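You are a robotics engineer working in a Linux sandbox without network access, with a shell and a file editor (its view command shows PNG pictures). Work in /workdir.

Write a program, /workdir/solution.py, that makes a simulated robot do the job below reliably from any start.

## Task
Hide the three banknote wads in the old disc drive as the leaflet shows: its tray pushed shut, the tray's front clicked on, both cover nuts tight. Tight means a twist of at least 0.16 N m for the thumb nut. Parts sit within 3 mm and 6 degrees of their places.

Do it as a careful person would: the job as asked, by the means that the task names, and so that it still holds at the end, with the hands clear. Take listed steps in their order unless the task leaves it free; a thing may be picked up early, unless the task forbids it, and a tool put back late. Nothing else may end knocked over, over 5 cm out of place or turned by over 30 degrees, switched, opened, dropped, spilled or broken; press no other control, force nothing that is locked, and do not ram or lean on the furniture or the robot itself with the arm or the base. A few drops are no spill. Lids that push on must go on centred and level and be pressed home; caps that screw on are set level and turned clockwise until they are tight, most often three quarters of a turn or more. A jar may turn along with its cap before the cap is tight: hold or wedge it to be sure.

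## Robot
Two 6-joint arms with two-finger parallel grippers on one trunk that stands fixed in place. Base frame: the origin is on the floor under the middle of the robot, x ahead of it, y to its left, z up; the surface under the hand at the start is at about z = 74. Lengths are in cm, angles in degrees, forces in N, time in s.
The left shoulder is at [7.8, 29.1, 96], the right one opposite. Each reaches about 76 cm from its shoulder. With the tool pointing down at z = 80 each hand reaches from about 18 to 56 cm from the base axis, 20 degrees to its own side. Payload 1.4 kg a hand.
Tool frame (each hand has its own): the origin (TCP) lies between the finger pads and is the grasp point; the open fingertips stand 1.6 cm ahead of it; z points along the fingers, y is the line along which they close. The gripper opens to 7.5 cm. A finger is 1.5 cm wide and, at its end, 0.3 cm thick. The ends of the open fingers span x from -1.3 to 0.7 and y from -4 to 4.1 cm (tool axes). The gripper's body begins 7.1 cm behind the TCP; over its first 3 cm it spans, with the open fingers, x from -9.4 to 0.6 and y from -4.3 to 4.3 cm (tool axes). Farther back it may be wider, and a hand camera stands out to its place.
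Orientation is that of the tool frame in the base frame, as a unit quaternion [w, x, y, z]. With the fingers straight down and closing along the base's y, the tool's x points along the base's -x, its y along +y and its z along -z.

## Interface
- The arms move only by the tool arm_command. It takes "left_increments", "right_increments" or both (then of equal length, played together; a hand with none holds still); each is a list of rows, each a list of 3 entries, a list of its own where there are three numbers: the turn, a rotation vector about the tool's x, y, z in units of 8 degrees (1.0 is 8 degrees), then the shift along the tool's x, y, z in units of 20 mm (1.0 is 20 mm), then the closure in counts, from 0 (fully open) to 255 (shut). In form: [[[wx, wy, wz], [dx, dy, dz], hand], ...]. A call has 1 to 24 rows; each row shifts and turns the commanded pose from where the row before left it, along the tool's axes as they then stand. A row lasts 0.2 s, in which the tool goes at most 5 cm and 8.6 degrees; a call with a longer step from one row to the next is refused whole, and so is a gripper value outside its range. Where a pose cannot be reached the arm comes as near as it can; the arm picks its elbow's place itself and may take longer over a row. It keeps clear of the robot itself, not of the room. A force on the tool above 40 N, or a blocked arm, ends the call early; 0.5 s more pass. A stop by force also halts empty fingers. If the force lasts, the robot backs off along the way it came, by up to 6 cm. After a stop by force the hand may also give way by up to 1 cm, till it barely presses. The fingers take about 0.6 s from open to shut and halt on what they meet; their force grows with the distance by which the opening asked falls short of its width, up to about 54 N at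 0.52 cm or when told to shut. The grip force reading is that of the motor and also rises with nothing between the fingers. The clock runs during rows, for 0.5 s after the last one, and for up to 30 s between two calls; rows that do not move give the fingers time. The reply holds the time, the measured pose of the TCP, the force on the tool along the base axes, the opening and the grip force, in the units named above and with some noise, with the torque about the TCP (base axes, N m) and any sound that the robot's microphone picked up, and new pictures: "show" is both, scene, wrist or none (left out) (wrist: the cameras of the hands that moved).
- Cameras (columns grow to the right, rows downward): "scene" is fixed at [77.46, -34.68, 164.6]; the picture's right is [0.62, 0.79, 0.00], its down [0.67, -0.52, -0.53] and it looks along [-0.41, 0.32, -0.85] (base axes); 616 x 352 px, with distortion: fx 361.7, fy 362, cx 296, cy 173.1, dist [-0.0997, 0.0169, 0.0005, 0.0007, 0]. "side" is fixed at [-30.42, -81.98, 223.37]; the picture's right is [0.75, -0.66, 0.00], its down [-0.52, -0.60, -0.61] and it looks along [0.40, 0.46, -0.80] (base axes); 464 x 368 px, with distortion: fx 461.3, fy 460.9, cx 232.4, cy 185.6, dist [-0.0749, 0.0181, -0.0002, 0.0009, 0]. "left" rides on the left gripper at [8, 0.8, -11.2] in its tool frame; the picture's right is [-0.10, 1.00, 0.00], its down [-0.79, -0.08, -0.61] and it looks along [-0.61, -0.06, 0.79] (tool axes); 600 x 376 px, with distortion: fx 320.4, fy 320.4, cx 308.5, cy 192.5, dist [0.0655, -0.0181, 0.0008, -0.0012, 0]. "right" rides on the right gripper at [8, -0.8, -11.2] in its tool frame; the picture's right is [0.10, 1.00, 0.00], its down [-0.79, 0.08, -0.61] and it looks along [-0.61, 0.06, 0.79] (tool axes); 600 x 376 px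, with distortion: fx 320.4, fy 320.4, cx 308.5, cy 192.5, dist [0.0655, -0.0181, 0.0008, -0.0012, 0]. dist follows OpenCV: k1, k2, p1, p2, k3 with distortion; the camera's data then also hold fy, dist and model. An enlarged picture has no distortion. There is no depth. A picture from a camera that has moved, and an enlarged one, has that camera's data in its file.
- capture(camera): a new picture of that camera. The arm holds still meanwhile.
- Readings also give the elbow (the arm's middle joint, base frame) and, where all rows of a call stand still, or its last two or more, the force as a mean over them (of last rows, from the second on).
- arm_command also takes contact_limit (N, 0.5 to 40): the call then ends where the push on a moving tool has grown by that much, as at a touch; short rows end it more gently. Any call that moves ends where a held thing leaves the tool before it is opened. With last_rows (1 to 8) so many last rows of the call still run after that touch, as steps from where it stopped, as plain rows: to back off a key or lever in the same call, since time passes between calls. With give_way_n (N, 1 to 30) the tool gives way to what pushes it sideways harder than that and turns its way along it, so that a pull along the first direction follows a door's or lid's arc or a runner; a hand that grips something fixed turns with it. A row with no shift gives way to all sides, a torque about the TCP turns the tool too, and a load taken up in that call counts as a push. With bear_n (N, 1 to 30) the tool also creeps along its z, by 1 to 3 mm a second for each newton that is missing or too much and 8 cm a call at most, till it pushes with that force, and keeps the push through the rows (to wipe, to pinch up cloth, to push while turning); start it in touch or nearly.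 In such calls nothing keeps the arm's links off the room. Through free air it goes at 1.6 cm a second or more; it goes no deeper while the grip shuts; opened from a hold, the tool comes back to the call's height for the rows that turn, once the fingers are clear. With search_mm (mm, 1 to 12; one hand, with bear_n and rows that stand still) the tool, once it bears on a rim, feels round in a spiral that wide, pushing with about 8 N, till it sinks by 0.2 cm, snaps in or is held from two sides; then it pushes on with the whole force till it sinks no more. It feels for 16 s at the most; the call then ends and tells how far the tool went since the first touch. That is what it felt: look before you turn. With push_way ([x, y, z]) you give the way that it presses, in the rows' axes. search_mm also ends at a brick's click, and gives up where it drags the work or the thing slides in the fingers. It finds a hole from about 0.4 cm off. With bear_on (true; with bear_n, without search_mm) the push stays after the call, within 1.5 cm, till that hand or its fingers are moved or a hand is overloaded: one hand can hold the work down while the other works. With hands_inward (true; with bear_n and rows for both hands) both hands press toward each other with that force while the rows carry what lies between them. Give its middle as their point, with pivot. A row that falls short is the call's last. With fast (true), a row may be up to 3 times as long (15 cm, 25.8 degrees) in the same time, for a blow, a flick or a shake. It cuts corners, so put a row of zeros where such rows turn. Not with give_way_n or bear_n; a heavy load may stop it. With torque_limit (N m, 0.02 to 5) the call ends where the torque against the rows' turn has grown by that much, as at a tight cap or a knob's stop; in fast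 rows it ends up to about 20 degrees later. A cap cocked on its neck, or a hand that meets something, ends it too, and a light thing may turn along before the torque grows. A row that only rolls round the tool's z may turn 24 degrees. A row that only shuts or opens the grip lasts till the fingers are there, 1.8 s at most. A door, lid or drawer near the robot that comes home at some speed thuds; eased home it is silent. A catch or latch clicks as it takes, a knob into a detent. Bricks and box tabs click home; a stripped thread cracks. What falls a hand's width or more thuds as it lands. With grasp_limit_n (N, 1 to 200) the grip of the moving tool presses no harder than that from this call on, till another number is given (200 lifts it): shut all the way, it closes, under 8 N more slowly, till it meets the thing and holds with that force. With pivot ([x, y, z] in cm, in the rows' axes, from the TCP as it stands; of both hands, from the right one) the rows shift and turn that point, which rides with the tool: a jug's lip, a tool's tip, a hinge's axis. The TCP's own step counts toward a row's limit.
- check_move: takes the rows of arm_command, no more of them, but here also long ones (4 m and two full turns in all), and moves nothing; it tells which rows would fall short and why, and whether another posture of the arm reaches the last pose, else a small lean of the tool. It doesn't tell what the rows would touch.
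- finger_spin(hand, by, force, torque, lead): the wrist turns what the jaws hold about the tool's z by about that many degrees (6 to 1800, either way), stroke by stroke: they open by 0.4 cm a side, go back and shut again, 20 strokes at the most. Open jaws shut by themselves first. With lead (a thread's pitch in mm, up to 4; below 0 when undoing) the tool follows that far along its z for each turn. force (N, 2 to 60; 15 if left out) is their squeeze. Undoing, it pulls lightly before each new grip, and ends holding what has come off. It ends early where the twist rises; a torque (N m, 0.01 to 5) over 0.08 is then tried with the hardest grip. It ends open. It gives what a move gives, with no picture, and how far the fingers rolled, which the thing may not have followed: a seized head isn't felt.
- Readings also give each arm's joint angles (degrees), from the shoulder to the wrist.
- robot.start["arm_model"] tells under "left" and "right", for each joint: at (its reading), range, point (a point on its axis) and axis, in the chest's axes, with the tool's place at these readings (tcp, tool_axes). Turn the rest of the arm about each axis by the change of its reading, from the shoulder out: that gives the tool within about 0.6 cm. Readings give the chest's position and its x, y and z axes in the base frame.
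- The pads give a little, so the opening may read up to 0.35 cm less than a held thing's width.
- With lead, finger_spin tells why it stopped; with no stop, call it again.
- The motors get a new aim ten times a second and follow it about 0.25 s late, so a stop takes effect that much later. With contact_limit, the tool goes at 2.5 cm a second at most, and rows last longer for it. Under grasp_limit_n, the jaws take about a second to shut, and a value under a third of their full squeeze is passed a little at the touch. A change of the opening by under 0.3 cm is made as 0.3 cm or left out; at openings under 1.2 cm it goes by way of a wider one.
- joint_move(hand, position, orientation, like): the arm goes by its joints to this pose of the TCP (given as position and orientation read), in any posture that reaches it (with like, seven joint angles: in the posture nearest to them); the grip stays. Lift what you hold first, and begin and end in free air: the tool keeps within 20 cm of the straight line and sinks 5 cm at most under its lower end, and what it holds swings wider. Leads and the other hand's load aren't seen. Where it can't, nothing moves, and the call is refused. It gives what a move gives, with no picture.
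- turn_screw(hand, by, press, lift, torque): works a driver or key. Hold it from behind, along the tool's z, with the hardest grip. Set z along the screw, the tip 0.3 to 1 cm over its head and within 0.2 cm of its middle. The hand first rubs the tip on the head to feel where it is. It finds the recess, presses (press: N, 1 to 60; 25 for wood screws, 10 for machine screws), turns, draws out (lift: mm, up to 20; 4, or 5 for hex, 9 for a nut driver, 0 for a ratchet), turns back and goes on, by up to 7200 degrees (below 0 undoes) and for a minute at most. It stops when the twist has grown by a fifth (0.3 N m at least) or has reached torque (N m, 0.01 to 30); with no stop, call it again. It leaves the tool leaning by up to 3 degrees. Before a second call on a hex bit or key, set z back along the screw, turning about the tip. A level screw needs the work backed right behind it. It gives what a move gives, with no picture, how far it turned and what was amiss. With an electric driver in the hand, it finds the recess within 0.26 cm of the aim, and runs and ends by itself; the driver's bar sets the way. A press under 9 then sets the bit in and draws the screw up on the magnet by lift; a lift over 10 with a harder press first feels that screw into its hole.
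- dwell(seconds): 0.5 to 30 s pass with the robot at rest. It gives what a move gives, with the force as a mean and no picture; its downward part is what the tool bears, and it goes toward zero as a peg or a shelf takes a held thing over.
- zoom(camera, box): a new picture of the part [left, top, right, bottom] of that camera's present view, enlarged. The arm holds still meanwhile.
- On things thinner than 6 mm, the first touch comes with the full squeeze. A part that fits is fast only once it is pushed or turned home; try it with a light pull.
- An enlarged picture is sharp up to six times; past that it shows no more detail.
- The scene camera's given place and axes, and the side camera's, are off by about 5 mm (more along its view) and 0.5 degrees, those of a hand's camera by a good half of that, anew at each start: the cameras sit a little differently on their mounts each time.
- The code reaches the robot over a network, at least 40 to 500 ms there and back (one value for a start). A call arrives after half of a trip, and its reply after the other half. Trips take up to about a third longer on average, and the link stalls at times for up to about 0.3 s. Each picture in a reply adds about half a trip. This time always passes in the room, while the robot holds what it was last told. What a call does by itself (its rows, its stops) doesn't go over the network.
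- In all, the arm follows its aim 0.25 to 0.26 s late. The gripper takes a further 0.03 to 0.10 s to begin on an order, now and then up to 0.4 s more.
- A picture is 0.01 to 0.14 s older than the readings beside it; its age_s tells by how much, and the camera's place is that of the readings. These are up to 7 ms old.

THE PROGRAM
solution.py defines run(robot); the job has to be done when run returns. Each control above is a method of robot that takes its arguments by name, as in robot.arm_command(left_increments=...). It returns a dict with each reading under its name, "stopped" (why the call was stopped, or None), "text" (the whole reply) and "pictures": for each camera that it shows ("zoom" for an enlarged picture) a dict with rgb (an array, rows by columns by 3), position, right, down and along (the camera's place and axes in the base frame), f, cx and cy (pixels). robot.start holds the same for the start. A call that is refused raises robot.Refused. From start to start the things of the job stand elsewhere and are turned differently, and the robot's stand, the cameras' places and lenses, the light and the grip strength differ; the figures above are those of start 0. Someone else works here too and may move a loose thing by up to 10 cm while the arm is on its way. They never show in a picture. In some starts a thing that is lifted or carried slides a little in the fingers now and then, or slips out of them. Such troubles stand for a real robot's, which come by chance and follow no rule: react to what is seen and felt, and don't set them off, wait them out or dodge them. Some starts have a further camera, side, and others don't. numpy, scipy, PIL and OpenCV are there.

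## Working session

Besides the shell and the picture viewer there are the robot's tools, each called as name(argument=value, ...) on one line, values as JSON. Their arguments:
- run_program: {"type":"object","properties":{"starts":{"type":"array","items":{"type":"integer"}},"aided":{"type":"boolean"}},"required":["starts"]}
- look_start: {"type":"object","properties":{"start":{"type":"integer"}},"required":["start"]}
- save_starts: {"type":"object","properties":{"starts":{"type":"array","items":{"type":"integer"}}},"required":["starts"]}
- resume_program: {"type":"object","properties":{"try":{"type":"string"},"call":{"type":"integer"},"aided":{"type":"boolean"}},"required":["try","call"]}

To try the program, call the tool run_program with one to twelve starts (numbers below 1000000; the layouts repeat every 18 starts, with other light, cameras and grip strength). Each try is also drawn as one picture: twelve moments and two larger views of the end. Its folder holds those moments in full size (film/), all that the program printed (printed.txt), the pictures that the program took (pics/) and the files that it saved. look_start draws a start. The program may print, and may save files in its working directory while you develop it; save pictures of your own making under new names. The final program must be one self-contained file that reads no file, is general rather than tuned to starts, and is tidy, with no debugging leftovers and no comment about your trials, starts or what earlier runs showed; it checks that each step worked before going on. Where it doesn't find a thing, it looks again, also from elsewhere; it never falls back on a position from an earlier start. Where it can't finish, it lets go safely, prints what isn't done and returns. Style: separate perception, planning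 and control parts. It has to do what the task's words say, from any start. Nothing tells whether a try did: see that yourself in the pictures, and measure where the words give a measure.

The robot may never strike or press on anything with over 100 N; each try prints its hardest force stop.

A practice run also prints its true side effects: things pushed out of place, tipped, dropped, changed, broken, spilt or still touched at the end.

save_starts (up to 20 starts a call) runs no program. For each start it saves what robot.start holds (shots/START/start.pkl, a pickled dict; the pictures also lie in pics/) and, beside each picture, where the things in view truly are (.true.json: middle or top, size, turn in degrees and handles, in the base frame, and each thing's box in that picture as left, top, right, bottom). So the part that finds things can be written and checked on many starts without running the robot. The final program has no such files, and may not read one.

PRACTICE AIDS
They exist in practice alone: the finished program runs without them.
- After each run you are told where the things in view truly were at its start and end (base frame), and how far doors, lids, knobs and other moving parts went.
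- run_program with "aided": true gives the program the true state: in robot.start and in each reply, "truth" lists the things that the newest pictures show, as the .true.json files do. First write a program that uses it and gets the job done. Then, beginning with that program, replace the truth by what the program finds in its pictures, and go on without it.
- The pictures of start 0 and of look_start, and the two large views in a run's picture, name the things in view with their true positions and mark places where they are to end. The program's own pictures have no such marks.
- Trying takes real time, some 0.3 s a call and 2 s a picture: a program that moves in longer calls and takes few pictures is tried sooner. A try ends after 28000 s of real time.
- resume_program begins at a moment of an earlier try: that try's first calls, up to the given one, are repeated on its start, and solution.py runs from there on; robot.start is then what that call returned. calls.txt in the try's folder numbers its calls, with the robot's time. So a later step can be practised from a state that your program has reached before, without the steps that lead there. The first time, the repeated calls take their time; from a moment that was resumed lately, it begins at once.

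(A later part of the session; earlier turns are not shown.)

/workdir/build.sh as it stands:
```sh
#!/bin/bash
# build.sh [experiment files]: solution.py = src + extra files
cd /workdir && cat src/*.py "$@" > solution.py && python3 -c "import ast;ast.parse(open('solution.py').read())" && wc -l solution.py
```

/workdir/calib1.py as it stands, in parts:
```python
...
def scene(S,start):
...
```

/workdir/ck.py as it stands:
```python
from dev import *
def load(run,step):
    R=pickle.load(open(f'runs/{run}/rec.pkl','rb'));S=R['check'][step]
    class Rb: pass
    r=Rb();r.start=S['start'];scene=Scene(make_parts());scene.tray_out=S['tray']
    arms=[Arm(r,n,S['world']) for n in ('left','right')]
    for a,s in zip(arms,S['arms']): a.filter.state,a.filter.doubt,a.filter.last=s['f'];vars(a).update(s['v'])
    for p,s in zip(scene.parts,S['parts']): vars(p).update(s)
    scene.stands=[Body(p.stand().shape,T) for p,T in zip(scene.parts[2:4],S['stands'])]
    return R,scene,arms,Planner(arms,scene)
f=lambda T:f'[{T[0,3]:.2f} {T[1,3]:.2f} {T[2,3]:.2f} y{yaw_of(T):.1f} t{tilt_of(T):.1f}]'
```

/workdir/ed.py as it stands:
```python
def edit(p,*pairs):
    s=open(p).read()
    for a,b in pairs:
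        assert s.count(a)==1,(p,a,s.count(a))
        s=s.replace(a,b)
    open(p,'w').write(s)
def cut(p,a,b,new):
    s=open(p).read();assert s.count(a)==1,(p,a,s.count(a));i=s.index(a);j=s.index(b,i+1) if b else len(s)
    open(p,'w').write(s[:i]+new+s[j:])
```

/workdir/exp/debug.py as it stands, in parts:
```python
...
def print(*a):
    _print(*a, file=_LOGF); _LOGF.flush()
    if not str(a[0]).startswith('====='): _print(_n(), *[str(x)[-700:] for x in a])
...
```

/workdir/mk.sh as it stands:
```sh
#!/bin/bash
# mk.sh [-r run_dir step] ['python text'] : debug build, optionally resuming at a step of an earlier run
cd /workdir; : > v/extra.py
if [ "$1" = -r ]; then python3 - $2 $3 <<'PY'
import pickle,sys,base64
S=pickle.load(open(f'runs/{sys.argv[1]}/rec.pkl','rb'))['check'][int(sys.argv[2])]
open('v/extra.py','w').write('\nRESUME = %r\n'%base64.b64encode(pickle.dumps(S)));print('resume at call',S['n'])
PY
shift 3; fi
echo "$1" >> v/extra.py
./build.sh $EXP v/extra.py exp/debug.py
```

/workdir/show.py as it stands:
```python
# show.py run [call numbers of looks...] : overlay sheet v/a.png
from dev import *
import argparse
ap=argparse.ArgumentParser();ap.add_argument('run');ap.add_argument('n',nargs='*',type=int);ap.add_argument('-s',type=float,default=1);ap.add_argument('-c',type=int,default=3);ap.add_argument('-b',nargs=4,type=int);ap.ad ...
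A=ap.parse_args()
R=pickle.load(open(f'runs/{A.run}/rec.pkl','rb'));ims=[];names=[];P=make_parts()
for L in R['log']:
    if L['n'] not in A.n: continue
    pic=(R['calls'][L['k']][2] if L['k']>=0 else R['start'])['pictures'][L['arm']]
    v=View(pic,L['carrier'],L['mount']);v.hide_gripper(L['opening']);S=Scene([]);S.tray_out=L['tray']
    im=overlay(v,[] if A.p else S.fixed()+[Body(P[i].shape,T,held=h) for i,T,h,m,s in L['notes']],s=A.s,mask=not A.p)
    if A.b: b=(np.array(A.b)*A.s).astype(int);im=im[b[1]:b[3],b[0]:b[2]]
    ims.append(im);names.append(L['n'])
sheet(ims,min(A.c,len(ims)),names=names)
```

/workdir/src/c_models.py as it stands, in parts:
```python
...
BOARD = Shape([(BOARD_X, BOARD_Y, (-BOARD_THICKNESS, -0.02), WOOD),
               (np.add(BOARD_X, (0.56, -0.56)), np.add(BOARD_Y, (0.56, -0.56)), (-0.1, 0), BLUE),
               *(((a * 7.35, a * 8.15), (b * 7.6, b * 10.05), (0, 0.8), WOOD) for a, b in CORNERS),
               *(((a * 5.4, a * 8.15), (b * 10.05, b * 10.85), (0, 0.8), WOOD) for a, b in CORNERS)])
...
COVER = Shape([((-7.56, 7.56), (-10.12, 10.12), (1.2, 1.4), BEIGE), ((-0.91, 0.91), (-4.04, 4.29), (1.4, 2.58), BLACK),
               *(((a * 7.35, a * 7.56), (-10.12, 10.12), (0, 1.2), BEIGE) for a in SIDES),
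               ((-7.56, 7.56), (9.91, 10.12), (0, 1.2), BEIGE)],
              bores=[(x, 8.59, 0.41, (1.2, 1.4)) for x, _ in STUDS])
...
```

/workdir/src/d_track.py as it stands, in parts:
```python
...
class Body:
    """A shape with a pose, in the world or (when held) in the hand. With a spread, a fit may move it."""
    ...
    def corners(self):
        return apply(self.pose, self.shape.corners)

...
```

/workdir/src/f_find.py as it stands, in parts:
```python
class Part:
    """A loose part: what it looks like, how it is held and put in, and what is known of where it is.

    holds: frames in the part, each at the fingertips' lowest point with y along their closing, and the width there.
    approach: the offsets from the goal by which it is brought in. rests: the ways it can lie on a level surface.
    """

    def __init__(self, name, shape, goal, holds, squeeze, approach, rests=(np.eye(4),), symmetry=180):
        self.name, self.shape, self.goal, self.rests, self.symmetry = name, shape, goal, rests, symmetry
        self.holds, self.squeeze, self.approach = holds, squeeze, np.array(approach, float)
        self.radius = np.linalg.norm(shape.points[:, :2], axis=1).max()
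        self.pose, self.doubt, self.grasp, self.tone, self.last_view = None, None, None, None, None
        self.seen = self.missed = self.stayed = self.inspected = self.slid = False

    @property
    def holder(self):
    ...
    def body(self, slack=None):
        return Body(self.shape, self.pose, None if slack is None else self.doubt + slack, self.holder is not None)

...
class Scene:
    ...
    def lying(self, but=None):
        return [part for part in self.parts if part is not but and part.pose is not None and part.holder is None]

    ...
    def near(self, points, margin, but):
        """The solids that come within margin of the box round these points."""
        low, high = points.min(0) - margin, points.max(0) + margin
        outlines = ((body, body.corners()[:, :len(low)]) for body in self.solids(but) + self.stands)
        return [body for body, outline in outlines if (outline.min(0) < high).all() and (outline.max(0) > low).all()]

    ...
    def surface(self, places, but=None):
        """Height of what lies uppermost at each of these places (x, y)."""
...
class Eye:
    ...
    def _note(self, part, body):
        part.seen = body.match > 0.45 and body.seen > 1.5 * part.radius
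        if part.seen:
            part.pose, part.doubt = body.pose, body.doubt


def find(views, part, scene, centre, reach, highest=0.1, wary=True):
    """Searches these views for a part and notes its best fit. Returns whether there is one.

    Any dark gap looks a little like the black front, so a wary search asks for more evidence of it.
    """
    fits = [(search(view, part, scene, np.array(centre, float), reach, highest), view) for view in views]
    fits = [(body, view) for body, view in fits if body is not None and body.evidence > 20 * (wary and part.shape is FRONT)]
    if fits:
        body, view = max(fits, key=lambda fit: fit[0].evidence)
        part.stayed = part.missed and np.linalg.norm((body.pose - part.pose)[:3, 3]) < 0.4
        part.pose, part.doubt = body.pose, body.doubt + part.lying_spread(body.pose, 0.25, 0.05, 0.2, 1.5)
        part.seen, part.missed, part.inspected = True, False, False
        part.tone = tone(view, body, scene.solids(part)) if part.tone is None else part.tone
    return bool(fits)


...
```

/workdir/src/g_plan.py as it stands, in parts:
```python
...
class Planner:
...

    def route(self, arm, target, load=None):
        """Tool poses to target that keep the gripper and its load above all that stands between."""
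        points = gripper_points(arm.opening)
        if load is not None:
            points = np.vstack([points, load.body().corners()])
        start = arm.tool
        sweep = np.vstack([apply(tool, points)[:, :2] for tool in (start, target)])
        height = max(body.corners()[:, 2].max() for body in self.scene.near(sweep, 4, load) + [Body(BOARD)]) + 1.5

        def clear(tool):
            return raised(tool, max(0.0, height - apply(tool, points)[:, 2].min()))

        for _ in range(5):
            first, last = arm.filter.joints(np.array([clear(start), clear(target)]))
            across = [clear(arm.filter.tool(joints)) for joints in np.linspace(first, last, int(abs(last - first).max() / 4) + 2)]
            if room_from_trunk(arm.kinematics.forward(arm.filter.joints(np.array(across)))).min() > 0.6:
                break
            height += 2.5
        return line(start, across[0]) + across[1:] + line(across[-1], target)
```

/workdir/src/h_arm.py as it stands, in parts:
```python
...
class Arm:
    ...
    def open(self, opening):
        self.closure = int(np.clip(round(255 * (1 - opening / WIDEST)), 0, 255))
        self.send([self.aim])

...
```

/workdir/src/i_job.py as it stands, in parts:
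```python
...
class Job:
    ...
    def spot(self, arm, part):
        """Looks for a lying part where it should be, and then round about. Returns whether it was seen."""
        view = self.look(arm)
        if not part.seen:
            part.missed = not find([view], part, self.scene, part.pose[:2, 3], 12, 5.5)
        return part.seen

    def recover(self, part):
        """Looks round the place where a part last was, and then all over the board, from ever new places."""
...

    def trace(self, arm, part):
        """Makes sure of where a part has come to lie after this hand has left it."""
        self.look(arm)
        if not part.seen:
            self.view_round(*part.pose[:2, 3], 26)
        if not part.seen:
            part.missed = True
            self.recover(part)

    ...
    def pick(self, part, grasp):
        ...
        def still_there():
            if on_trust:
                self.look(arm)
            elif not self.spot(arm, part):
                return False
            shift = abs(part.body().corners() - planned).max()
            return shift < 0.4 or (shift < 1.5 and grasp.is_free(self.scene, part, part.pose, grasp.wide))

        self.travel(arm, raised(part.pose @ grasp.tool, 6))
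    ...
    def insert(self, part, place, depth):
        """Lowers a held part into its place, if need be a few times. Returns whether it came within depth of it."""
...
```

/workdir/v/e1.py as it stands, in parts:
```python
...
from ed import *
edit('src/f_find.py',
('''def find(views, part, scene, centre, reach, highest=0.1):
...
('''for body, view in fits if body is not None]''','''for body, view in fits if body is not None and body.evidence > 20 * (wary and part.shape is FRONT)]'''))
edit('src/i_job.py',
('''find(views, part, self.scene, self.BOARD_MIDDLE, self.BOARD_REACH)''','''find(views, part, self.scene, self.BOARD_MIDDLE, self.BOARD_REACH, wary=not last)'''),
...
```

```bash
cd /workdir && export OMP_NUM_THREADS=1; sed -n 1,32p runs/036_start78/log.txt | cut -c1-200; awk '/===== 7/{f=1} f' runs/036_start78/log.txt | cut -c1-200 | head -14; python3 show.py 036_start78 46 52 -s 1.3 -c 2
```

```text
   0  look left 0.76 [ 0.68  0.06 -0.02 -2.    3.88  2.29] 
   0  look right 0.71 [ 0.34  0.39 -0.15  1.74 -2.86  4.07] 
===== 0 finding the parts call 0 cpu 4
   0  survey 
   0    view_from [[-18.   1.   0.] [-18.  37.   0.] [ -6.   1.   0.] [ -6.  37.   0.]] [-25.37  19.    33.43] (left)
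   2      look left 0.75 [-0.11  0.02 -0.11  0.    0.35 -0.09] 
   2    view_from  -> View (2) 
   2    view_from [[-18. -40.   0.] [-18.  -4.   0.] [ -6. -40.   0.] [ -6.  -4.   0.]] [-25.37 -22.    33.43] (right)
   4      look right 0.75 [-0.12  0.16  0.1   0.51 -0.13  0.11] 
   4    view_from  -> View (2) 
   4    find (View View View View) cover Scene (-3.50 -3) (20 42) -> True (0) ('[2.02 25.15 -0.01 y-0.1 t0.1]', array([ 0.25, -0.24], dtype=float32))
   4    find (View View View View) circuit card Scene (-3.50 -3) (20 42) -> True (0) ('[3.97 -33.57 0.69 y0.7 t0.0]', array([-0.4 , -0.51], dtype=float32))
   4    find (View View View View) thick wad Scene (-3.50 -3) (20 42) -> True (0) ('[-14.04 30.53 -0.00 y90.8 t0.0]', array([ 0.09, -0.51], dtype=float32))
   4    find (View View View View) thick wad Scene (-3.50 -3) (20 42) -> True (0) ('[-13.93 19.64 0.00 y-37.6 t0.0]', array([ 0.11, -0.52], dtype=float32))
   4    find (View View View View) slim wad Scene (-3.50 -3) (20 42) -> True (0) ('[-10.97 -33.06 0.61 y-0.1 t0.0]', array([ 0.24, -0.43], dtype=float32))
   4    find (View View View View) tray front Scene (-3.50 -3) (20 42) -> True (0) ('[-15.35 -0.07 0.60 y126.3 t90.0]', array([ 0.11, -0.42], dtype=float32))
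   4    find (View View View View) thumb nut Scene (-3.50 -3) (20 42) -> True (0) ('[-14.34 -15.49 -0.00 y-0.0 t0.0]', array([ 0.4 , -1.41], dtype=float32))
   4    find (View View View View) thumb nut Scene (-3.50 -3) (20 42) -> True (0) ('[-14.06 -19.51 -0.00 y0.0 t0.0]', array([ 0.36, -1.33], dtype=float32))
===== 1 first thick wad into its pocket call 4 cpu 71
   4  seat thick wad
   4    fetch thick wad
   4      transfer thick wad -> (<left p20 h-0 w5.08> [0.00 -4.40 0.26 y-0.0 t0.0] True) (0) 
   4      pick thick wad <left p20 h-0 w5.08>
   7        look left 0.79 [ 0.21 -0.06 -0.07  0.09  0.06 -0.  ] wad:0.94/108[-14.00 19.71 -0.02 y-37.7 t0.1] wad:0.66/4 wad:0.82/18 front:0.53/61 cover:0.94/76 nut:0.71/13 nut:0.72/6
   9        look left 0.78 [ 0.08 -0.03  0.02 -0.05  0.03 -0.13] wad:0.92/108[-14.00 19.71 -0.03 y-37.5 t0.1] wad:0.93/32 front:0.56/39 cover:0.94/54 nut:0.48/7 nut:0.34/1
  10        settle [-14.29 19.94 3.63 y-37.5 t160.1] 0.15 -> None (0) [-0.03 -0.1  -0.09 -0.27 -0.06  0.45]
  12        look left 0.79 [0.04 0.08 0.   0.09 0.03 0.14] wad:0.93/107[-14.00 19.68 -0.03 y-37.5 t0.0] wad:0.94/36 front:0.54/37 cover:0.93/45
  15        settle [-14.29 19.90 1.82 y-37.5 t160.0] 0.09 2.00 -> None (3) [-0.09 -0.01 -0.13 -0.03  0.13 -0.04]
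  16        shut 15 -> None (1) (5.05, 9.6)
  18        look left 0.71 [-0.08 -0.01 -0.05 -0.01  0.17 -0.  ] wad*:0.93/77[-13.73 19.72 2.52 y-37.4 t0.4] wad:0.91/22 front:0.53/61 cover:0.94/62 nut:0.60/9 nut:0.70/6
  18      pick  -> True (14) 
  18    fetch  -> [0.00 -4.40 0.26 y-0.0 t0.0] (14) 
===== 7 cover on call 496 cpu 103
 496  seat cover
 496    fetch cover
 496      transfer cover -> (<left p10 h-90 w1.82> [0.00 0.17 3.00 y-0.0 t0.0] True) (0) 
 496      pick cover <left p10 h-90 w1.82>
 500        look left 0.52 [ 0.   -0.02  0.15 -0.09 -0.02  0.01] card:0.49/18 cover:0.01/96[1.92 25.31 0.02 y0.1 t0.1]
 500        find (View) cover Scene [ 1.92 25.3 ] 12 5.50 -> True (0) ('[-2.79 26.92 -0.01 y0.2 t0.1]', array([ 0.25, -0.24], dtype=float32))
 500      pick  -> False (4) 
 500      transfer cover -> (<left p10 h-90 w1.82> [0.00 0.17 3.00 y-0.0 t0.0] True) (0) 
 500      pick cover <left p10 h-90 w1.82>
 502        look left 0.76 [ 0.01 -0.03  0.04 -0.05 -0.04 -0.06] card:0.40/5 cover:0.84/101[-2.78 26.98 -0.00 y0.3 t0.1]
 504        look left 0.77 [-0.02  0.01  0.01  0.08  0.04 -0.05] cover:0.87/100[-2.79 27.00 -0.01 y0.4 t0.0]
 506        settle [-2.79 27.19 5.01 y-89.6 t170.0] 0.15 -> None (1) [-0.02 -0.01  0.02  0.03  0.02 -0.11]
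 508        look left 0.83 [ 0.01  0.04  0.01 -0.06 -0.02  0.06] cover:0.86/102[-2.79 26.95 -0.00 y0.3 t0.1]
```

View /workdir/v/a.png

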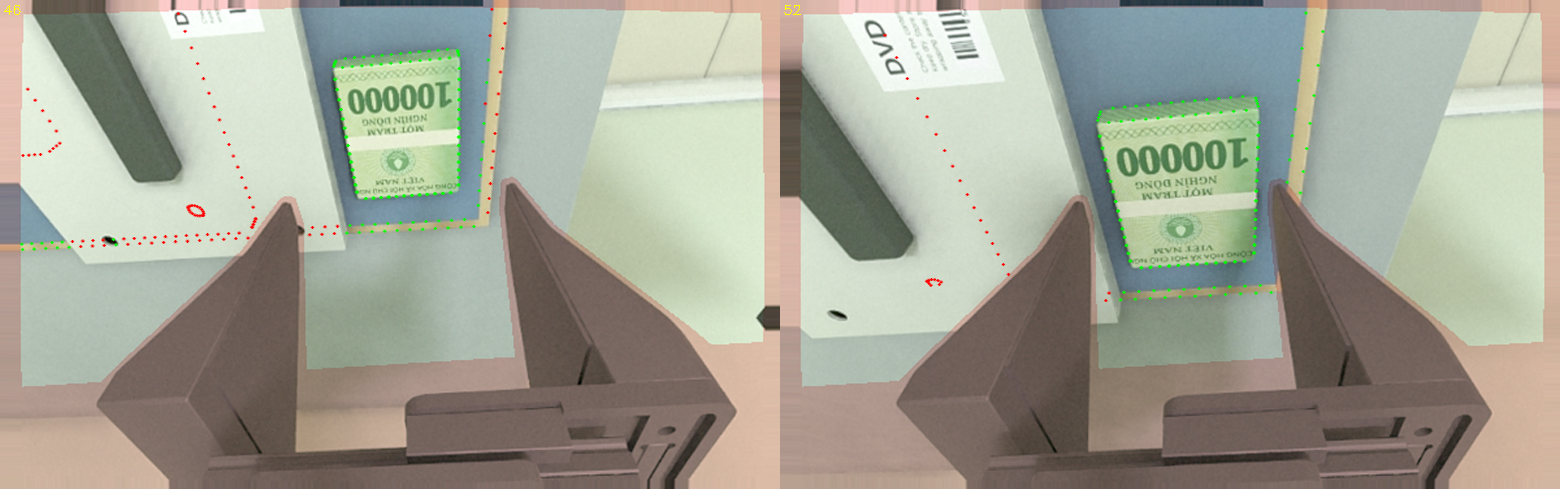

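```bash
cd /workdir && cat > t_gone.py <<'EOF'
import re,glob,collections
step_of={'card':3,'front':6,'cover':7}
for f in sorted(glob.glob('runs/03[0-6]*/log.txt')):
    step=0;hits=[]
    for l in open(f):
        if l.startswith('====='): step=int(l.split()[1])
        if re.match(r'\s*\d+\s+look ',l) and 'FAILED' not in l:
            for name,held,m,s,own in re.findall(r'(wad|card|front|cover|nut)(\*?):([\d.]+)/(\d+)(\[?)',l):
                if held or own: continue
                later=step<{'wad':5,'nut':9}.get(name,step_of.get(name))
                if later and float(m)<0.25 and int(s)>=15: hits.append(f'{l.split()[0]}:s{step}:{name}{m}/{s}')
    print(f.split('/')[1],len(hits),' '.join(hits[:9]))
EOF
python3 t_gone.py
```

```text
030_start37 0 
030_start40 0 
030_start46 0 
030_start49 0 
031_start36 0 
031_start38 0 
031_start39 0 
031_start41 0 
031_start48 0 
031_start49 0 
032_start42 1 145:s3:wad0.13/59
032_start43 0 
032_start44 0 
032_start45 0 
033_start59 0 
033_start60 0 
033_start61 0 
033_start62 0 
033_start63 0 
033_start65 1 80:s2:front0.21/17
033_start68 0 
033_start69 0 
033_start70 0 
033_start71 0 
035_start59 0 
036_start76 0 
036_start77 0 
036_start78 20 46:s2:cover0.09/62 48:s2:cover0.00/24 52:s2:cover0.00/23 66:s2:cover0.10/81 69:s2:cover0.01/63 71:s2:cover0.00/31 75:s2:cover0.00/20 79:s2:cover0.02/34 161:s3:cover0.09/58
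036_start79 0 
036_start82 0 
036_start89 0 
```

```bash
cd /workdir && python3 - <<'EOF'
from ed import *
edit('src/f_find.py',
('self.seen = self.missed = self.stayed =','self.seen = self.gone = self.missed = self.stayed ='),
('''        part.seen = body.match > 0.45 and body.seen > 1.5 * part.radius
''','''        part.seen = body.match > 0.45 and body.seen > 1.5 * part.radius
        part.gone = body.match < 0.2 and body.seen > 18
'''),
('''        part.seen, part.missed, part.inspected = True, False, False
''','''        part.seen, part.gone, part.missed, part.inspected = True, False, False, False
'''),
('''    approach: the offsets from the goal by which it is brought in. rests: the ways it can lie on a level surface.
''','''    approach: the offsets from the goal by which it is brought in. rests: the ways it can lie on a level surface.
    The last look either has seen it, or shows that it is gone, or can't tell. A missed part has to be searched for;
    it has stayed if it is then found where it was.
'''))
edit('src/i_job.py',
('''    def trace(self, arm, part):''','''    def round_up_strays(self):
        """Searches for the waiting parts that have gone from where they lay. Returns whether there were any."""
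        strays = [part for part in self.scene.lying()
                  if part.gone and not part.stayed and np.hypot(*(part.pose - part.goal)[:2, 3]) > 1]
        for part in strays:
            part.missed = True
            self.recover(part)
        return bool(strays)

    def trace(self, arm, part):'''),
('''            elif not self.spot(arm, part):
                return False
            shift''','''            elif not self.spot(arm, part):
                return False
            if part.gone or self.round_up_strays():
                return False
            shift'''))
edit('src/g_plan.py',
('''        height = max(body.corners()[:, 2].max() for body in self.scene.near(sweep, 4, load) + [Body(BOARD)]) + 1.5
''','''        height = max(body.corners()[:, 2].max() for body in self.scene.near(sweep, 4, load) + [Body(COVER)]) + 1.5
'''))
EOF
python3 - <<'EOF'
import re
s=open('/workdir/src/g_plan.py').read()
i=s.index('def route');print(s[i:i+900])
EOF
```

```text
def route(self, arm, target, load=None):
        """Tool poses to target that keep the gripper and its load above all that stands between."""
        points = gripper_points(arm.opening)
        if load is not None:
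            points = np.vstack([points, load.body().corners()])
        start = arm.tool
        sweep = np.vstack([apply(tool, points)[:, :2] for tool in (start, target)])
        height = max(body.corners()[:, 2].max() for body in self.scene.near(sweep, 4, load) + [Body(COVER)]) + 1.5

        def clear(tool):
            return raised(tool, max(0.0, height - apply(tool, points)[:, 2].min()))

        for _ in range(5):
            first, last = arm.filter.joints(np.array([clear(start), clear(target)]))
            across = [clear(arm.filter.tool(joints)) for joints in np.linspace(first, last, int(abs(last - first).max() / 4) + 2)]
            if room_from_trunk(arm.kinemat
```

```bash
cd /workdir && ./mk.sh
```

```text
2346 solution.py
```

run_program(starts=[82,72,73,74,75,83,85,86])

```text
start 82: the program ran to its end; ended at 2210 s after 1161 calls; force stops 0; side effects: none; picture: runs/038_start82/film.png
truly, at the start (base frame, cm): green banknote wad middle [41.3, 22.7, 75.3], turned 77.0 degrees; green banknote wad middle [40.6, 14.5, 75.3], turned -90.0 degrees; dummy circuit card middle [57.3, -40.5, 76.1], turned -90.0 degrees; slim banknote wad middle [42.3, -40.0, 75.8], turned -90.0 degrees; drive cover middle [55.3, 18.1, 76.1], turned -90.0 degrees; tray front middle [40.6, -8.1, 75.4], turned -25.0 degrees; thumb nut middle [40.5, -22.0, 75.5], turned 178.0 degrees; thumb nut middle [39.3, -26.5, 75.5], turned -90.0 degrees; old drive tray middle [53.3, -22.8, 78.0], slid to 12.5 (shut 0.0, open 12.5); blue parts board middle [49.8, -10.0, 74.8], turned -90.0 degrees; old disc drive middle [53.3, -7.0, 77.3], turned -90.0 degrees
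truly, at the end (base frame, cm): green banknote wad middle [53.4, -4.2, 75.6], turned -90.0 degrees; green banknote wad middle [53.3, -11.3, 75.6], turned -90.0 degrees; dummy circuit card middle [53.4, -7.4, 76.9], turned -90.0 degrees; slim banknote wad middle [53.4, -10.0, 78.1], turned -90.0 degrees; drive cover middle [53.4, -6.6, 79.1], turned -90.0 degrees; tray front middle [53.3, -17.6, 78.3], turned -91.0 degrees; thumb nut middle [48.1, 1.8, 79.9], turned 132.0 degrees; thumb nut middle [58.5, 1.8, 79.9], turned -135.0 degrees
truly, parts that move: old drive tray slides from 0 (shut) to 125 (open) mm: 125 at the start, -0 to 125 on the way, 0 at the end
259 Starting over: stopped in row 11 (right hand): the held thing left the tool; the commanded pose is now the measured one
533 snap
856 Starting over: stopped in row 5 (right hand): the held thing left the tool; the commanded pose is now the measured one
1161 end 1161 cpu 129

start 72: the program ran to its end; ended at 1281 s after 817 calls; force stops 0; side effects: none; picture: runs/038_start72/film.png
truly, at the start (base frame, cm): green banknote wad middle [30.6, 33.5, 75.3], turned -90.0 degrees; green banknote wad middle [30.6, 24.5, 75.3], turned -90.0 degrees; dummy circuit card middle [47.3, -30.5, 76.1], turned -90.0 degrees; slim banknote wad middle [32.3, -30.0, 75.8], turned -90.0 degrees; drive cover middle [45.3, 28.1, 76.1], turned -90.0 degrees; tray front middle [28.8, 4.8, 75.4], turned 13.0 degrees; thumb nut middle [29.3, -10.5, 75.5], turned -90.0 degrees; thumb nut middle [30.8, -17.9, 75.5], turned 38.0 degrees; old drive tray middle [43.3, -12.8, 78.0], slid to 12.5 (shut 0.0, open 12.5); blue parts board middle [39.8, 0.0, 74.8], turned -90.0 degrees; old disc drive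 middle [43.3, 3.0, 77.3], turned -90.0 degrees; disc drive leaflet middle [70.6, 3.2, 87.3], turned -91.0 degrees
truly, at the end (base frame, cm): green banknote wad middle [43.3, 5.6, 75.6], turned -90.0 degrees; green banknote wad middle [43.3, -1.3, 75.6], turned -91.0 degrees; dummy circuit card middle [43.3, 2.5, 76.9], turned -90.0 degrees; slim banknote wad middle [43.3, 0.0, 78.1], turned -91.0 degrees; drive cover middle [43.3, 3.2, 79.1], turned -90.0 degrees; tray front middle [43.2, -7.7, 78.3], turned -90.0 degrees; thumb nut middle [38.1, 11.8, 79.9], turned -169.0 degrees; thumb nut middle [48.5, 11.7, 79.9], turned 109.0 degrees
truly, parts that move: old drive tray slides from 0 (shut) to 125 (open) mm: 125 at the start, -0 to 125 on the way, 0 at the end
349 snap
817 end 817 cpu 106

start 73: the program ran to its end; ended at 1314 s after 836 calls; force stops 0; side effects: none; picture: runs/038_start73/film.png
truly, at the start (base frame, cm): green banknote wad middle [25.6, 23.5, 75.3], turned -90.0 degrees; green banknote wad middle [25.6, 14.5, 75.3], turned -90.0 degrees; dummy circuit card middle [42.3, -40.5, 76.1], turned -90.0 degrees; slim banknote wad middle [27.3, -40.0, 75.8], turned -90.0 degrees; drive cover middle [40.3, 18.1, 76.1], turned -90.0 degrees; tray front middle [22.2, -7.6, 75.4], turned 70.0 degrees; thumb nut middle [24.3, -20.5, 75.5], turned -90.0 degrees; thumb nut middle [24.3, -26.5, 75.5], turned -90.0 degrees; old drive tray middle [38.3, -22.8, 78.0], slid to 12.5 (shut 0.0, open 12.5); old disc drive middle [38.3, -7.0, 77.3], turned -90.0 degrees; blue parts board middle [34.8, -10.0, 74.8], turned -90.0 degrees; disc drive leaflet middle [65.4, 1.7, 87.3], turned -90.0 degrees
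truly, at the end (base frame, cm): green banknote wad middle [38.3, -11.4, 75.6], turned -90.0 degrees; dummy circuit card middle [38.2, -7.6, 76.9], turned -90.0 degrees; slim banknote wad middle [38.3, -10.0, 78.1], turned -90.0 degrees; drive cover middle [38.2, -6.8, 79.1], turned -90.0 degrees; tray front middle [38.2, -17.7, 78.3], turned -90.0 degrees; thumb nut middle [33.1, 1.8, 79.9], turned -127.0 degrees; thumb nut middle [43.5, 1.7, 79.9], turned 69.0 degrees; old drive tray middle [38.3, -10.3, 78.0], slid to 0.0 (shut 0.0, open 12.5); blue parts board middle [34.8, -10.0, 74.8], turned -90.0 degrees; old disc drive middle [38.3, -7.0, 77.3], turned -90.0 degrees
truly, parts that move: old drive tray slides from 0 (shut) to 125 (open) mm: 125 at the start, -0 to 125 on the way, 0 at the end
364 snap
836 end 836 cpu 117

start 74: the program ran to its end; ended at 1747 s after 944 calls; force stops 0; side effects: none; picture: runs/038_start74/film.png
truly, at the start (base frame, cm): green banknote wad middle [36.3, 25.0, 75.3], turned -73.0 degrees; green banknote wad middle [34.2, 15.5, 75.3], turned 95.0 degrees; dummy circuit card middle [52.3, -40.5, 76.1], turned -90.0 degrees; slim banknote wad middle [37.3, -40.0, 75.8], turned -90.0 degrees; drive cover middle [50.3, 18.1, 76.1], turned -90.0 degrees; tray front middle [34.2, -7.0, 75.6], turned 180.0 degrees; thumb nut middle [34.3, -20.5, 75.5], turned -90.0 degrees; thumb nut middle [34.3, -26.5, 75.5], turned -90.0 degrees; old drive tray middle [48.3, -22.8, 78.0], slid to 12.5 (shut 0.0, open 12.5); blue parts board middle [44.8, -10.0, 74.8], turned -90.0 degrees; old disc drive middle [48.3, -7.0, 77.3], turned -90.0 degrees; disc drive leaflet middle [71.8, -13.1, 87.3], turned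 -91.0 degrees
truly, at the end (base frame, cm): green banknote wad middle [48.4, -4.4, 75.6], turned -91.0 degrees; green banknote wad middle [48.4, -11.4, 75.6], turned -90.0 degrees; dummy circuit card middle [48.3, -7.6, 76.9], turned -90.0 degrees; slim banknote wad middle [48.4, -10.1, 78.1], turned -90.0 degrees; drive cover middle [48.3, -6.8, 79.1], turned -90.0 degrees; tray front middle [48.3, -17.7, 78.3], turned -90.0 degrees; thumb nut middle [53.6, 1.6, 79.9], turned -5.0 degrees; thumb nut middle [43.2, 1.7, 79.9], turned 101.0 degrees; old drive tray middle [48.3, -10.3, 78.0], slid to 0.0 (shut 0.0, open 12.5)
truly, parts that move: old drive tray slides from 0 (shut) to 125 (open) mm: 125 at the start, -0 to 125 on the way, 0 at the end
340 snap
944 end 944 cpu 109

start 75: the program ran to its end; ended at 1412 s after 831 calls; force stops 0; side effects: none; picture: runs/038_start75/film.png
truly, at the start (base frame, cm): green banknote wad middle [36.4, 35.1, 75.3], turned -104.0 degrees; green banknote wad middle [37.0, 24.3, 75.3], turned 171.0 degrees; dummy circuit card middle [52.3, -30.5, 76.1], turned -90.0 degrees; slim banknote wad middle [37.3, -30.0, 75.8], turned -90.0 degrees; drive cover middle [50.3, 28.1, 76.1], turned -90.0 degrees; tray front middle [34.2, 3.0, 75.6], turned 180.0 degrees; thumb nut middle [34.3, -10.5, 75.5], turned -90.0 degrees; thumb nut middle [35.0, -17.3, 75.5], turned 96.0 degrees; blue parts board middle [44.8, 0.0, 74.8], turned -90.0 degrees; old drive tray middle [48.3, -12.8, 78.0], slid to 12.5 (shut 0.0, open 12.5); old disc drive middle [48.3, 3.0, 77.3], turned -90.0 degrees; disc drive leaflet middle [75.1, 8.1, 87.3], turned -85.0 degrees
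truly, at the end (base frame, cm): dummy circuit card middle [48.3, 2.4, 76.9], turned -90.0 degrees; slim banknote wad middle [48.2, -0.1, 78.1], turned -91.0 degrees; drive cover middle [48.2, 3.2, 79.1], turned -90.0 degrees; tray front middle [48.2, -7.6, 78.3], turned -90.0 degrees; thumb nut middle [43.0, 11.8, 79.9], turned 7.0 degrees; thumb nut middle [53.4, 11.8, 79.9], turned 167.0 degrees
truly, parts that move: old drive tray slides from 0 (shut) to 125 (open) mm: 125 at the start, -0 to 125 on the way, 0 at the end
273 Starting over: the tray front has slid in the fingers
365 snap
831 end 831 cpu 109

start 83: the program ran to its end; ended at 342 s after 262 calls; force stops 0; side effects: none; picture: runs/038_start83/film.png
truly, at the start (base frame, cm): green banknote wad middle [28.7, 17.6, 75.3], turned -47.0 degrees; green banknote wad middle [30.6, 9.5, 75.3], turned -90.0 degrees; dummy circuit card middle [47.3, -45.5, 76.1], turned -90.0 degrees; slim banknote wad middle [32.3, -45.0, 75.8], turned -90.0 degrees; drive cover middle [45.3, 13.1, 76.1], turned -90.0 degrees; tray front middle [29.2, -12.0, 75.6], turned 180.0 degrees; thumb nut middle [29.3, -25.5, 75.5], turned -90.0 degrees; thumb nut middle [29.3, -31.5, 75.5], turned -90.0 degrees; old drive tray middle [43.3, -27.8, 78.0], slid to 12.5 (shut 0.0, open 12.5); old disc drive middle [43.3, -12.0, 77.3], turned -90.0 degrees; blue parts board middle [39.8, -15.0, 74.8], turned -90.0 degrees; disc drive leaflet middle [69.9, -15.3, 87.3], turned -80.0 degrees
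truly, at the end (base frame, cm): green banknote wad middle [43.2, -8.0, 75.6], turned -90.0 degrees; green banknote wad middle [43.1, -15.0, 75.6], turned -90.0 degrees; dummy circuit card middle [43.2, -11.2, 76.9], turned -90.0 degrees; slim banknote wad middle [32.2, -43.7, 75.8], turned -90.0 degrees; drive cover middle [45.1, 14.4, 76.1], turned -90.0 degrees; tray front middle [29.0, -10.7, 75.6], turned -180.0 degrees; thumb nut middle [29.2, -24.2, 75.5], turned -90.0 degrees; thumb nut middle [29.2, -30.2, 75.5], turned -90.0 degrees; old drive tray middle [43.1, -14.0, 78.0], slid to 0.0 (shut 0.0, open 12.5); blue parts board middle [39.6, -13.7, 74.8], turned -90.0 degrees; old disc drive middle [43.1, -10.7, 77.3], turned -90.0 degrees
truly, parts that move: old drive tray slides from 0 (shut) to 125 (open) mm: 125 at the start, -0 to 125 on the way, 0 at the end
179 Starting over: the drive is not seen where it should be
183 Starting over: the drive is not seen where it should be
187 Starting over: the drive is not seen where it should be
191 Starting over: the drive is not seen where it should be
198 Starting over: the drive is not seen where it should be
205 Starting over: the drive is not seen where it should be
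212 Starting over: the drive is not seen where it should be
219 Starting over: the drive is not seen where it should be
226 Starting over: the drive is not seen where it should be
233 Starting over: the drive is not seen where it should be
240 Starting over: the drive is not seen where it should be
247 Starting over: the drive is not seen where it should be
254 Starting over: the drive is not seen where it should be
261 Starting over: the drive is not seen where it should be
261 Stopped: it went wrong again and again. Not done: tray pushed shut; slim wad into the tray; tray front clicked on; cover on; first nut tight; second nut tight
262 end 262 cpu 97

start 85: the program ran to its end; ended at 1670 s after 1182 calls; force stops 0; side effects: none; picture: runs/038_start85/film.png
truly, at the start (base frame, cm): green banknote wad middle [38.7, 35.1, 75.3], turned 30.0 degrees; green banknote wad middle [38.8, 23.1, 75.3], turned -10.0 degrees; dummy circuit card middle [57.3, -30.5, 76.1], turned -90.0 degrees; slim banknote wad middle [42.3, -30.0, 75.8], turned -90.0 degrees; drive cover middle [55.3, 28.1, 76.1], turned -90.0 degrees; tray front middle [39.2, 3.0, 75.6], turned 180.0 degrees; thumb nut middle [39.3, -10.5, 75.5], turned -90.0 degrees; thumb nut middle [37.8, -18.1, 75.5], turned 55.0 degrees; old drive tray middle [53.3, -12.8, 78.0], slid to 12.5 (shut 0.0, open 12.5); blue parts board middle [49.8, 0.0, 74.8], turned -90.0 degrees; old disc drive middle [53.3, 3.0, 77.3], turned -90.0 degrees
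truly, at the end (base frame, cm): green banknote wad middle [53.3, 5.7, 75.6], turned -90.0 degrees; green banknote wad middle [53.4, -1.3, 75.6], turned -90.0 degrees; dummy circuit card middle [53.4, 2.5, 76.9], turned -91.0 degrees; slim banknote wad middle [53.3, 0.0, 78.1], turned -90.0 degrees; drive cover middle [53.4, 3.2, 79.1], turned -90.0 degrees; tray front middle [53.3, -7.6, 78.3], turned -90.0 degrees; thumb nut middle [48.2, 11.8, 79.9], turned 103.0 degrees; thumb nut middle [58.6, 11.8, 79.9], turned 90.0 degrees
truly, parts that move: old drive tray slides from 0 (shut) to 125 (open) mm: 125 at the start, -0 to 125 on the way, 0 at the end
485 Starting over: the tray front has slid in the fingers
605 snap
1182 end 1182 cpu 130

start 86: the program ran to its end; ended at 1923 s after 1196 calls; force stops 0; side effects: none; picture: runs/038_start86/film.png
truly, at the start (base frame, cm): green banknote wad middle [40.6, 33.5, 75.3], turned -90.0 degrees; green banknote wad middle [41.8, 22.5, 75.3], turned 52.0 degrees; dummy circuit card middle [57.3, -30.5, 76.1], turned -90.0 degrees; slim banknote wad middle [42.3, -30.0, 75.8], turned -90.0 degrees; drive cover middle [55.3, 28.1, 76.1], turned -90.0 degrees; tray front middle [39.8, 4.9, 75.4], turned -7.0 degrees; thumb nut middle [39.3, -10.5, 75.5], turned -90.0 degrees; thumb nut middle [40.4, -18.3, 75.5], turned -76.0 degrees; old disc drive middle [53.3, 3.0, 77.3], turned -90.0 degrees; blue parts board middle [49.8, 0.0, 74.8], turned -90.0 degrees; old drive tray middle [53.3, -12.8, 78.0], slid to 12.5 (shut 0.0, open 12.5)
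truly, at the end (base frame, cm): green banknote wad middle [53.3, 5.6, 75.6], turned -90.0 degrees; green banknote wad middle [53.4, -1.4, 75.6], turned -90.0 degrees; dummy circuit card middle [53.4, 2.4, 76.9], turned -91.0 degrees; slim banknote wad middle [53.4, -0.1, 78.1], turned -90.0 degrees; drive cover middle [53.4, 3.2, 79.1], turned -90.0 degrees; tray front middle [53.4, -7.7, 78.3], turned -90.0 degrees; thumb nut middle [58.6, 11.7, 79.9], turned 92.0 degrees; thumb nut middle [48.2, 11.7, 79.9], turned -69.0 degrees
truly, parts that move: old drive tray slides from 0 (shut) to 125 (open) mm: 125 at the start, -0 to 125 on the way, 0 at the end
324 Starting over: stopped in row 5 (left hand): the held thing left the tool; the commanded pose is now the measured one
440 snap
635 Starting over: stopped in row 6 (left hand): the held thing left the tool; the commanded pose is now the measured one
912 Starting over: the thumb nut has slid in the fingers
1196 end 1196 cpu 160
```

```bash
cd /workdir && export OMP_NUM_THREADS=1; awk '/===== 4/{f=1} f' runs/038_start83/log.txt | cut -c1-200 | sed -n 1,60p
```

```text
===== 4 tray pushed shut call 133 cpu 81
 133  shut_tray 
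 135    look right 0.86 [ 0.08  0.07 -0.    0.18 -0.13  0.1 ] card:0.65/14[-0.00 -0.57 1.52 y0.0 t0.1]
 138    look right 0.84 [ 0.1  -0.13  0.   -0.01 -0.23 -0.19] 
 174    push [0.00 -10.90 3.63 y-0.0 t180.0] (0 1 0) 12 -> -0.95 (36) [ 0.17 -0.95 -0.08 -1.84 -0.51 -0.49]
 179    look right FAILED 0.40 [0. 0. 0. 0. 0. 0.] 
Starting over: the drive is not seen where it should be
 179  regroup 
 181    look right 0.40 [ 0.2  -0.53 -0.12 -1.04 -0.33 -0.82] card:0.33/14[0.00 -0.52 1.53 y0.1 t0.2] cover:0.00/1
===== 4 tray pushed shut call 181 cpu 82
 181  shut_tray 
 183    look right FAILED 0.38 [0. 0. 0. 0. 0. 0.] 
Starting over: the drive is not seen where it should be
 183  regroup 
 185    look right 0.45 [ 0.05 -0.26 -0.   -0.35 -0.11 -0.24] card:0.73/12[0.00 -0.57 1.52 y0.0 t0.1]
===== 4 tray pushed shut call 185 cpu 83
 185  shut_tray 
 187    look right FAILED 0.40 [0. 0. 0. 0. 0. 0.] 
Starting over: the drive is not seen where it should be
 187  regroup 
 189    look right 0.45 [ 0.03 -0.25 -0.05 -0.34 -0.02 -0.33] card:0.68/11[0.00 -0.58 1.52 y-0.0 t0.2]
===== 4 tray pushed shut call 189 cpu 84
 189  shut_tray 
 191    look right FAILED 0.38 [0. 0. 0. 0. 0. 0.] 
Starting over: the drive is not seen where it should be
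 191  regroup 
 193    look right 0.50 [ 0.01 -0.16  0.   -0.21 -0.02 -0.31] card:0.25/11[0.00 -0.57 1.52 y-0.0 t0.2]
===== 4 tray pushed shut call 193 cpu 85
 193  shut_tray 
 195    look right 0.44 [ 0.01 -0.1   0.04 -0.12 -0.06 -0.12] card:0.09/7[0.00 -0.57 1.52 y0.0 t0.2]
 198    look right FAILED 0.29 [0. 0. 0. 0. 0. 0.] 
Starting over: the drive is not seen where it should be
 198  regroup 
 200    look right 0.48 [ 0.12 -0.27  0.01 -0.34 -0.25 -0.41] card:0.71/13[0.00 -0.58 1.52 y0.0 t0.2] cover:0.00/1
===== 4 tray pushed shut call 200 cpu 86
 200  shut_tray 
 202    look right 0.45 [-0.02 -0.1  -0.02 -0.15  0.03 -0.11] card:0.14/7[0.00 -0.57 1.52 y0.0 t0.2]
 205    look right FAILED 0.33 [0. 0. 0. 0. 0. 0.] 
Starting over: the drive is not seen where it should be
 205  regroup 
 207    look right 0.54 [ 0.07 -0.27 -0.04 -0.46 -0.12 -0.39] card:0.23/11[0.00 -0.57 1.52 y0.0 t0.2]
===== 4 tray pushed shut call 207 cpu 87
 207  shut_tray 
 209    look right 0.44 [ 0.01 -0.09 -0.02 -0.11 -0.02 -0.13] card:0.21/7[0.00 -0.57 1.53 y0.0 t0.1]
 212    look right FAILED 0.30 [0. 0. 0. 0. 0. 0.] 
Starting over: the drive is not seen where it should be
 212  regroup 
 214    look right 0.54 [ 0.04 -0.25 -0.01 -0.43 -0.09 -0.27] card:0.27/12[0.00 -0.58 1.52 y-0.0 t0.2]
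===== 4 tray pushed shut call 214 cpu 89
 214  shut_tray 
 216    look right 0.43 [ 0.03 -0.1   0.   -0.11 -0.06 -0.15] card:0.25/7[-0.00 -0.57 1.52 y0.0 t0.2]
 219    look right FAILED 0.31 [0. 0. 0. 0. 0. 0.] 
Starting over: the drive is not seen where it should be
 219  regroup 
 221    look right 0.52 [ 0.12 -0.27 -0.01 -0.42 -0.25 -0.44] card:0.25/12[0.00 -0.57 1.52 y0.0 t0.2]
===== 4 tray pushed shut call 221 cpu 90
 221  shut_tray 
 223    look right 0.44 [-0.09 -0.1  -0.04 -0.13  0.19 -0.07] card:0.15/7[0.00 -0.57 1.52 y0.0 t0.1]
 226    look right FAILED 0.28 [0. 0. 0. 0. 0. 0.] 
Starting over: the drive is not seen where it should be
```

```bash
cd /workdir && export OMP_NUM_THREADS=1; cat > /tmp/t.py <<'EOF'
import sys; sys.path.insert(0,'/workdir')
from ck import *
R=pickle.load(open('runs/038_start83/rec.pkl','rb'))
for n,name,T,j,aim,o in R['path']:
    if 137<=n<=177:
        r=R['calls'][n-1][2]
        print(n,T[:3,3],np.array(r[name+'_contact_force']),r.get('heard') or '')
EOF
python3 /tmp/t.py; grep -h "push .*(0 1 0)" runs/03[3-8]*/log.txt | cut -c1-130; grep -h "find_tray" runs/03[3-8]*/log.txt | awk '{print $6,$7}' | tr '\n' ' '
```

```text
137 [  0.01 -24.69   3.78] [0.8 0.  0.7] 
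138 [ -0.12 -24.69   3.83] [-3.6  0.1  0. ] 
139 [  0.09 -24.13   3.75] [-2.6  1.  -0.1] 
140 [  0.13 -23.89   3.78] [ 2.1 -2.4  1. ] 
141 [  0.13 -23.44   3.77] [ 1.4 -1.9  1.6] 
142 [  0.1  -23.07   3.75] [ 0.4 -2.   1.3] 
143 [  0.14 -22.52   3.75] [ 1.7 -1.6 -0.3] 
144 [  0.14 -22.02   3.77] [ 2.4 -1.6 -0.5] 
145 [  0.18 -21.51   3.73] [ 2.3 -2.4  0.4] 
146 [  0.14 -21.02   3.77] [ 2.  -1.8 -0.9] 
147 [  0.18 -20.52   3.76] [ 2.9 -1.6 -0.2] 
148 [  0.1  -19.97   3.68] [ 3.3 -1.6  1.1] 
149 [  0.08 -19.49   3.69] [ 0.6 -1.3 -1.5] 
150 [  0.1  -18.96   3.69] [ 0.  -1.1 -0.2] 
151 [  0.06 -18.48   3.69] [-0.8 -1.2 -0.9] 
152 [  0.06 -17.97   3.68] [-0.3 -1.3 -0.4] 
153 [  0.09 -17.52   3.7 ] [ 1.7 -1.3 -1.2] 
154 [  0.05 -17.15   3.67] [-0.8 -0.4  0.5] 
155 [  0.11 -16.69   3.68] [ 2.6 -1.6 -0.3] 
156 [  0.08 -16.14   3.63] [-0.6 -1.7  0.6] 
157 [  0.04 -15.71   3.7 ] [ 1.9 -1.1 -1.1] 
158 [  0.08 -15.11   3.63] [-1.8 -1.6  0.2] 
159 [  0.05 -14.62   3.65] [-1.8 -2.   0. ] 
160 [  0.04 -14.18   3.68] [-1.7 -1.9 -1.3] 
161 [  0.04 -13.57   3.66] [-2.7 -1.6 -1. ] 
162 [  0.05 -13.16   3.66] [-1.7 -1.4  0.2] 
163 [  0.04 -12.61   3.66] [-1.5 -2.5  0.2] 
164 [  0.04 -12.14   3.66] [-3.1 -2.3 -0.2] 
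165 [  0.01 -11.4    3.67] [-1.6 -0.9  0.8] 
166 [  0.   -11.32   3.66] [-2.9 -3.1 -0.1] 
167 [  0.03 -11.23   3.72] [ 2.1 -3.5 -0.2] 
168 [  0.01 -11.2    3.71] [ 0.4 -4.8  1.3] 
169 [  0.02 -11.16   3.67] [-1.2 -5.9  0.3] 
170 [ -0.03 -11.11   3.73] [ 0.1 -6.5 -2.3] 
171 [ -0.01 -11.08   3.7 ] [-1.6 -8.3  0.7] 
172 [ -0.03 -11.01   3.7 ] [-2.1 -9.1 -0.4] 
173 [ -0.02 -10.97   3.7 ] [-0.9 -9.6  0. ] 
174 [-0.17 -9.95  3.71] [-2.4 -6.1 -2. ] 
175 [ -0.19 -10.04   3.72] [-1.5 -0.7 -0.1] 
176 [ -0.   -11.31   3.9 ] [ 3.2  0.8 -0.9] 
177 [  0.07 -11.35  10.03] [ 2.3  1.4 -0.6] 
 293    push [-0.28 -10.90 3.74 y-0.0 t165.0] (0 1 0) 12 -> 0.03 (35) [ 0.06  0.03 -0.17 -0.05 -0.41 -0.07]
 216    push [0.00 -10.90 3.63 y-0.0 t180.0] (0 1 0) 12 -> 0.01 (34) [ 0.07  0.01 -0.06 -0.22 -0.16 -0.01]
 185    push [0.00 -10.90 3.63 y-0.0 t180.0] (0 1 0) 12 -> -0.02 (33) [-0.03 -0.02 -0.18  0.02  0.32 -0.12]
 198    push [0.00 -10.90 3.63 y-0.0 t180.0] (0 1 0) 12 -> 0.02 (34) [ 0.07  0.02 -0.18  0.04 -0.69 -0.  ]
 237    push [0.00 -10.90 3.63 y-0.0 t180.0] (0 1 0) 12 -> -1.29 (36) [ 0.19 -1.29 -0.09 -2.41 -0.4  -0.41]
 265    push [0.00 -10.90 3.63 y-0.0 t180.0] (0 1 0) 12 -> 0.03 (12) [-0.02  0.03 -0.04 -0.39 -0.08 -0.04]
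 265    push [-0.28 -10.90 3.74 y-0.0 t165.0] (0 1 0) 12 -> -0.03 (35) [ 0.29 -0.03 -0.19  0.1  -0.5  -0.14]
 218    push [-0.19 -10.90 3.72 y-0.0 t170.0] (0 1 0) 12 -> 0.02 (33) [ 0.23  0.02 -0.38  0.03 -0.4  -0.03]
 190    push [-0.19 -10.90 3.72 y-0.0 t170.0] (0 1 0) 12 -> -0.00 (33) [ 0.08 -0.   -0.29 -0.1  -0.   -0.03]
 210    push [-0.19 -10.90 3.72 y-0.0 t170.0] (0 1 0) 12 -> -0.04 (34) [ 0.06 -0.04 -0.16 -0.   -0.6   0.  ]
 198    push [-0.46 -10.90 3.76 y-0.0 t155.0] (0 1 0) 12 -> 0.01 (33) [ 0.26  0.01 -0.24  0.29 -0.49 -0.1 ]
 300    push [-0.28 -10.90 3.74 y-0.0 t165.0] (0 1 0) 12 -> -0.06 (36) [ 0.08 -0.06 -0.3  -0.19 -0.41 -0.06]
 237    push [-0.19 -10.90 3.72 y-0.0 t170.0] (0 1 0) 12 -> 0.02 (34) [ 0.36  0.02 -0.04 -0.02 -0.86 -0.12]
 181    push [0.00 -10.90 3.63 y-0.0 t180.0] (0 1 0) 12 -> 0.02 (32) [ 0.09  0.02 -0.18 -0.31  0.12  0.02]
 249    push [-0.19 -10.90 3.72 y-0.0 t170.0] (0 1 0) 12 -> 0.02 (30) [-0.08  0.02 -0.14 -0.02  0.22 -0.16]
 197    push [0.00 -10.90 3.63 y-0.0 t180.0] (0 1 0) 12 -> 0.02 (33) [ 0.07  0.02 -0.25  0.05 -0.19  0.08]
 177    push [0.00 -10.90 3.63 y-0.0 t180.0] (0 1 0) 12 -> 0.02 (33) [ 0.01  0.02 -0.04 -0.19 -0.12  0.04]
 208    push [0.00 -10.90 3.63 y-0.0 t180.0] (0 1 0) 12 -> 0.01 (33) [ 0.1   0.01 -0.12 -0.11 -0.05  0.05]
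 179    push [-0.10 -10.90 3.68 y-0.0 t175.0] (0 1 0) 12 -> 0.02 (28) [ 0.05  0.02 -0.43 -0.18  0.83 -0.43]
 242    push [-0.19 -10.90 3.72 y-0.0 t170.0] (0 1 0) 12 -> 0.03 (32) [-0.09  0.03 -0.28  0.11  0.23 -0.1 ]
 174    push [0.00 -10.90 3.63 y-0.0 t180.0] (0 1 0) 12 -> -0.95 (36) [ 0.17 -0.95 -0.08 -1.84 -0.51 -0.49]
 219    push [-0.28 -10.90 3.74 y-0.0 t165.0] (0 1 0) 12 -> 0.00 (32) [ 0.15  0.   -0.42 -0.22  0.3  -0.14]
 258    push [-0.38 -10.90 3.76 y-0.0 t160.0] (0 1 0) 12 -> 0.03 (31) [ 0.18  0.03 -0.38  0.1  -0.19 -0.15]
(-0.00 0.72) (-0.01 0.76) (-0.00 0.79) (-0.00 0.79) (-0.00 0.77) (-0.00 0.76) (-0.00 0.76) (-0.00 0.76) (-0.01 0.74) (0.00 0.69) (-0.01 0.73) (-0.00 0.76) (-0.01 0.74) (-0.01 0.75) (-0.00 0.78) (-0.01 0.74) (-0.00 0.76) (-0.00 0.77) (-0.01 0.75) (-0.00 0.73) (-0.00 0.73) 
```

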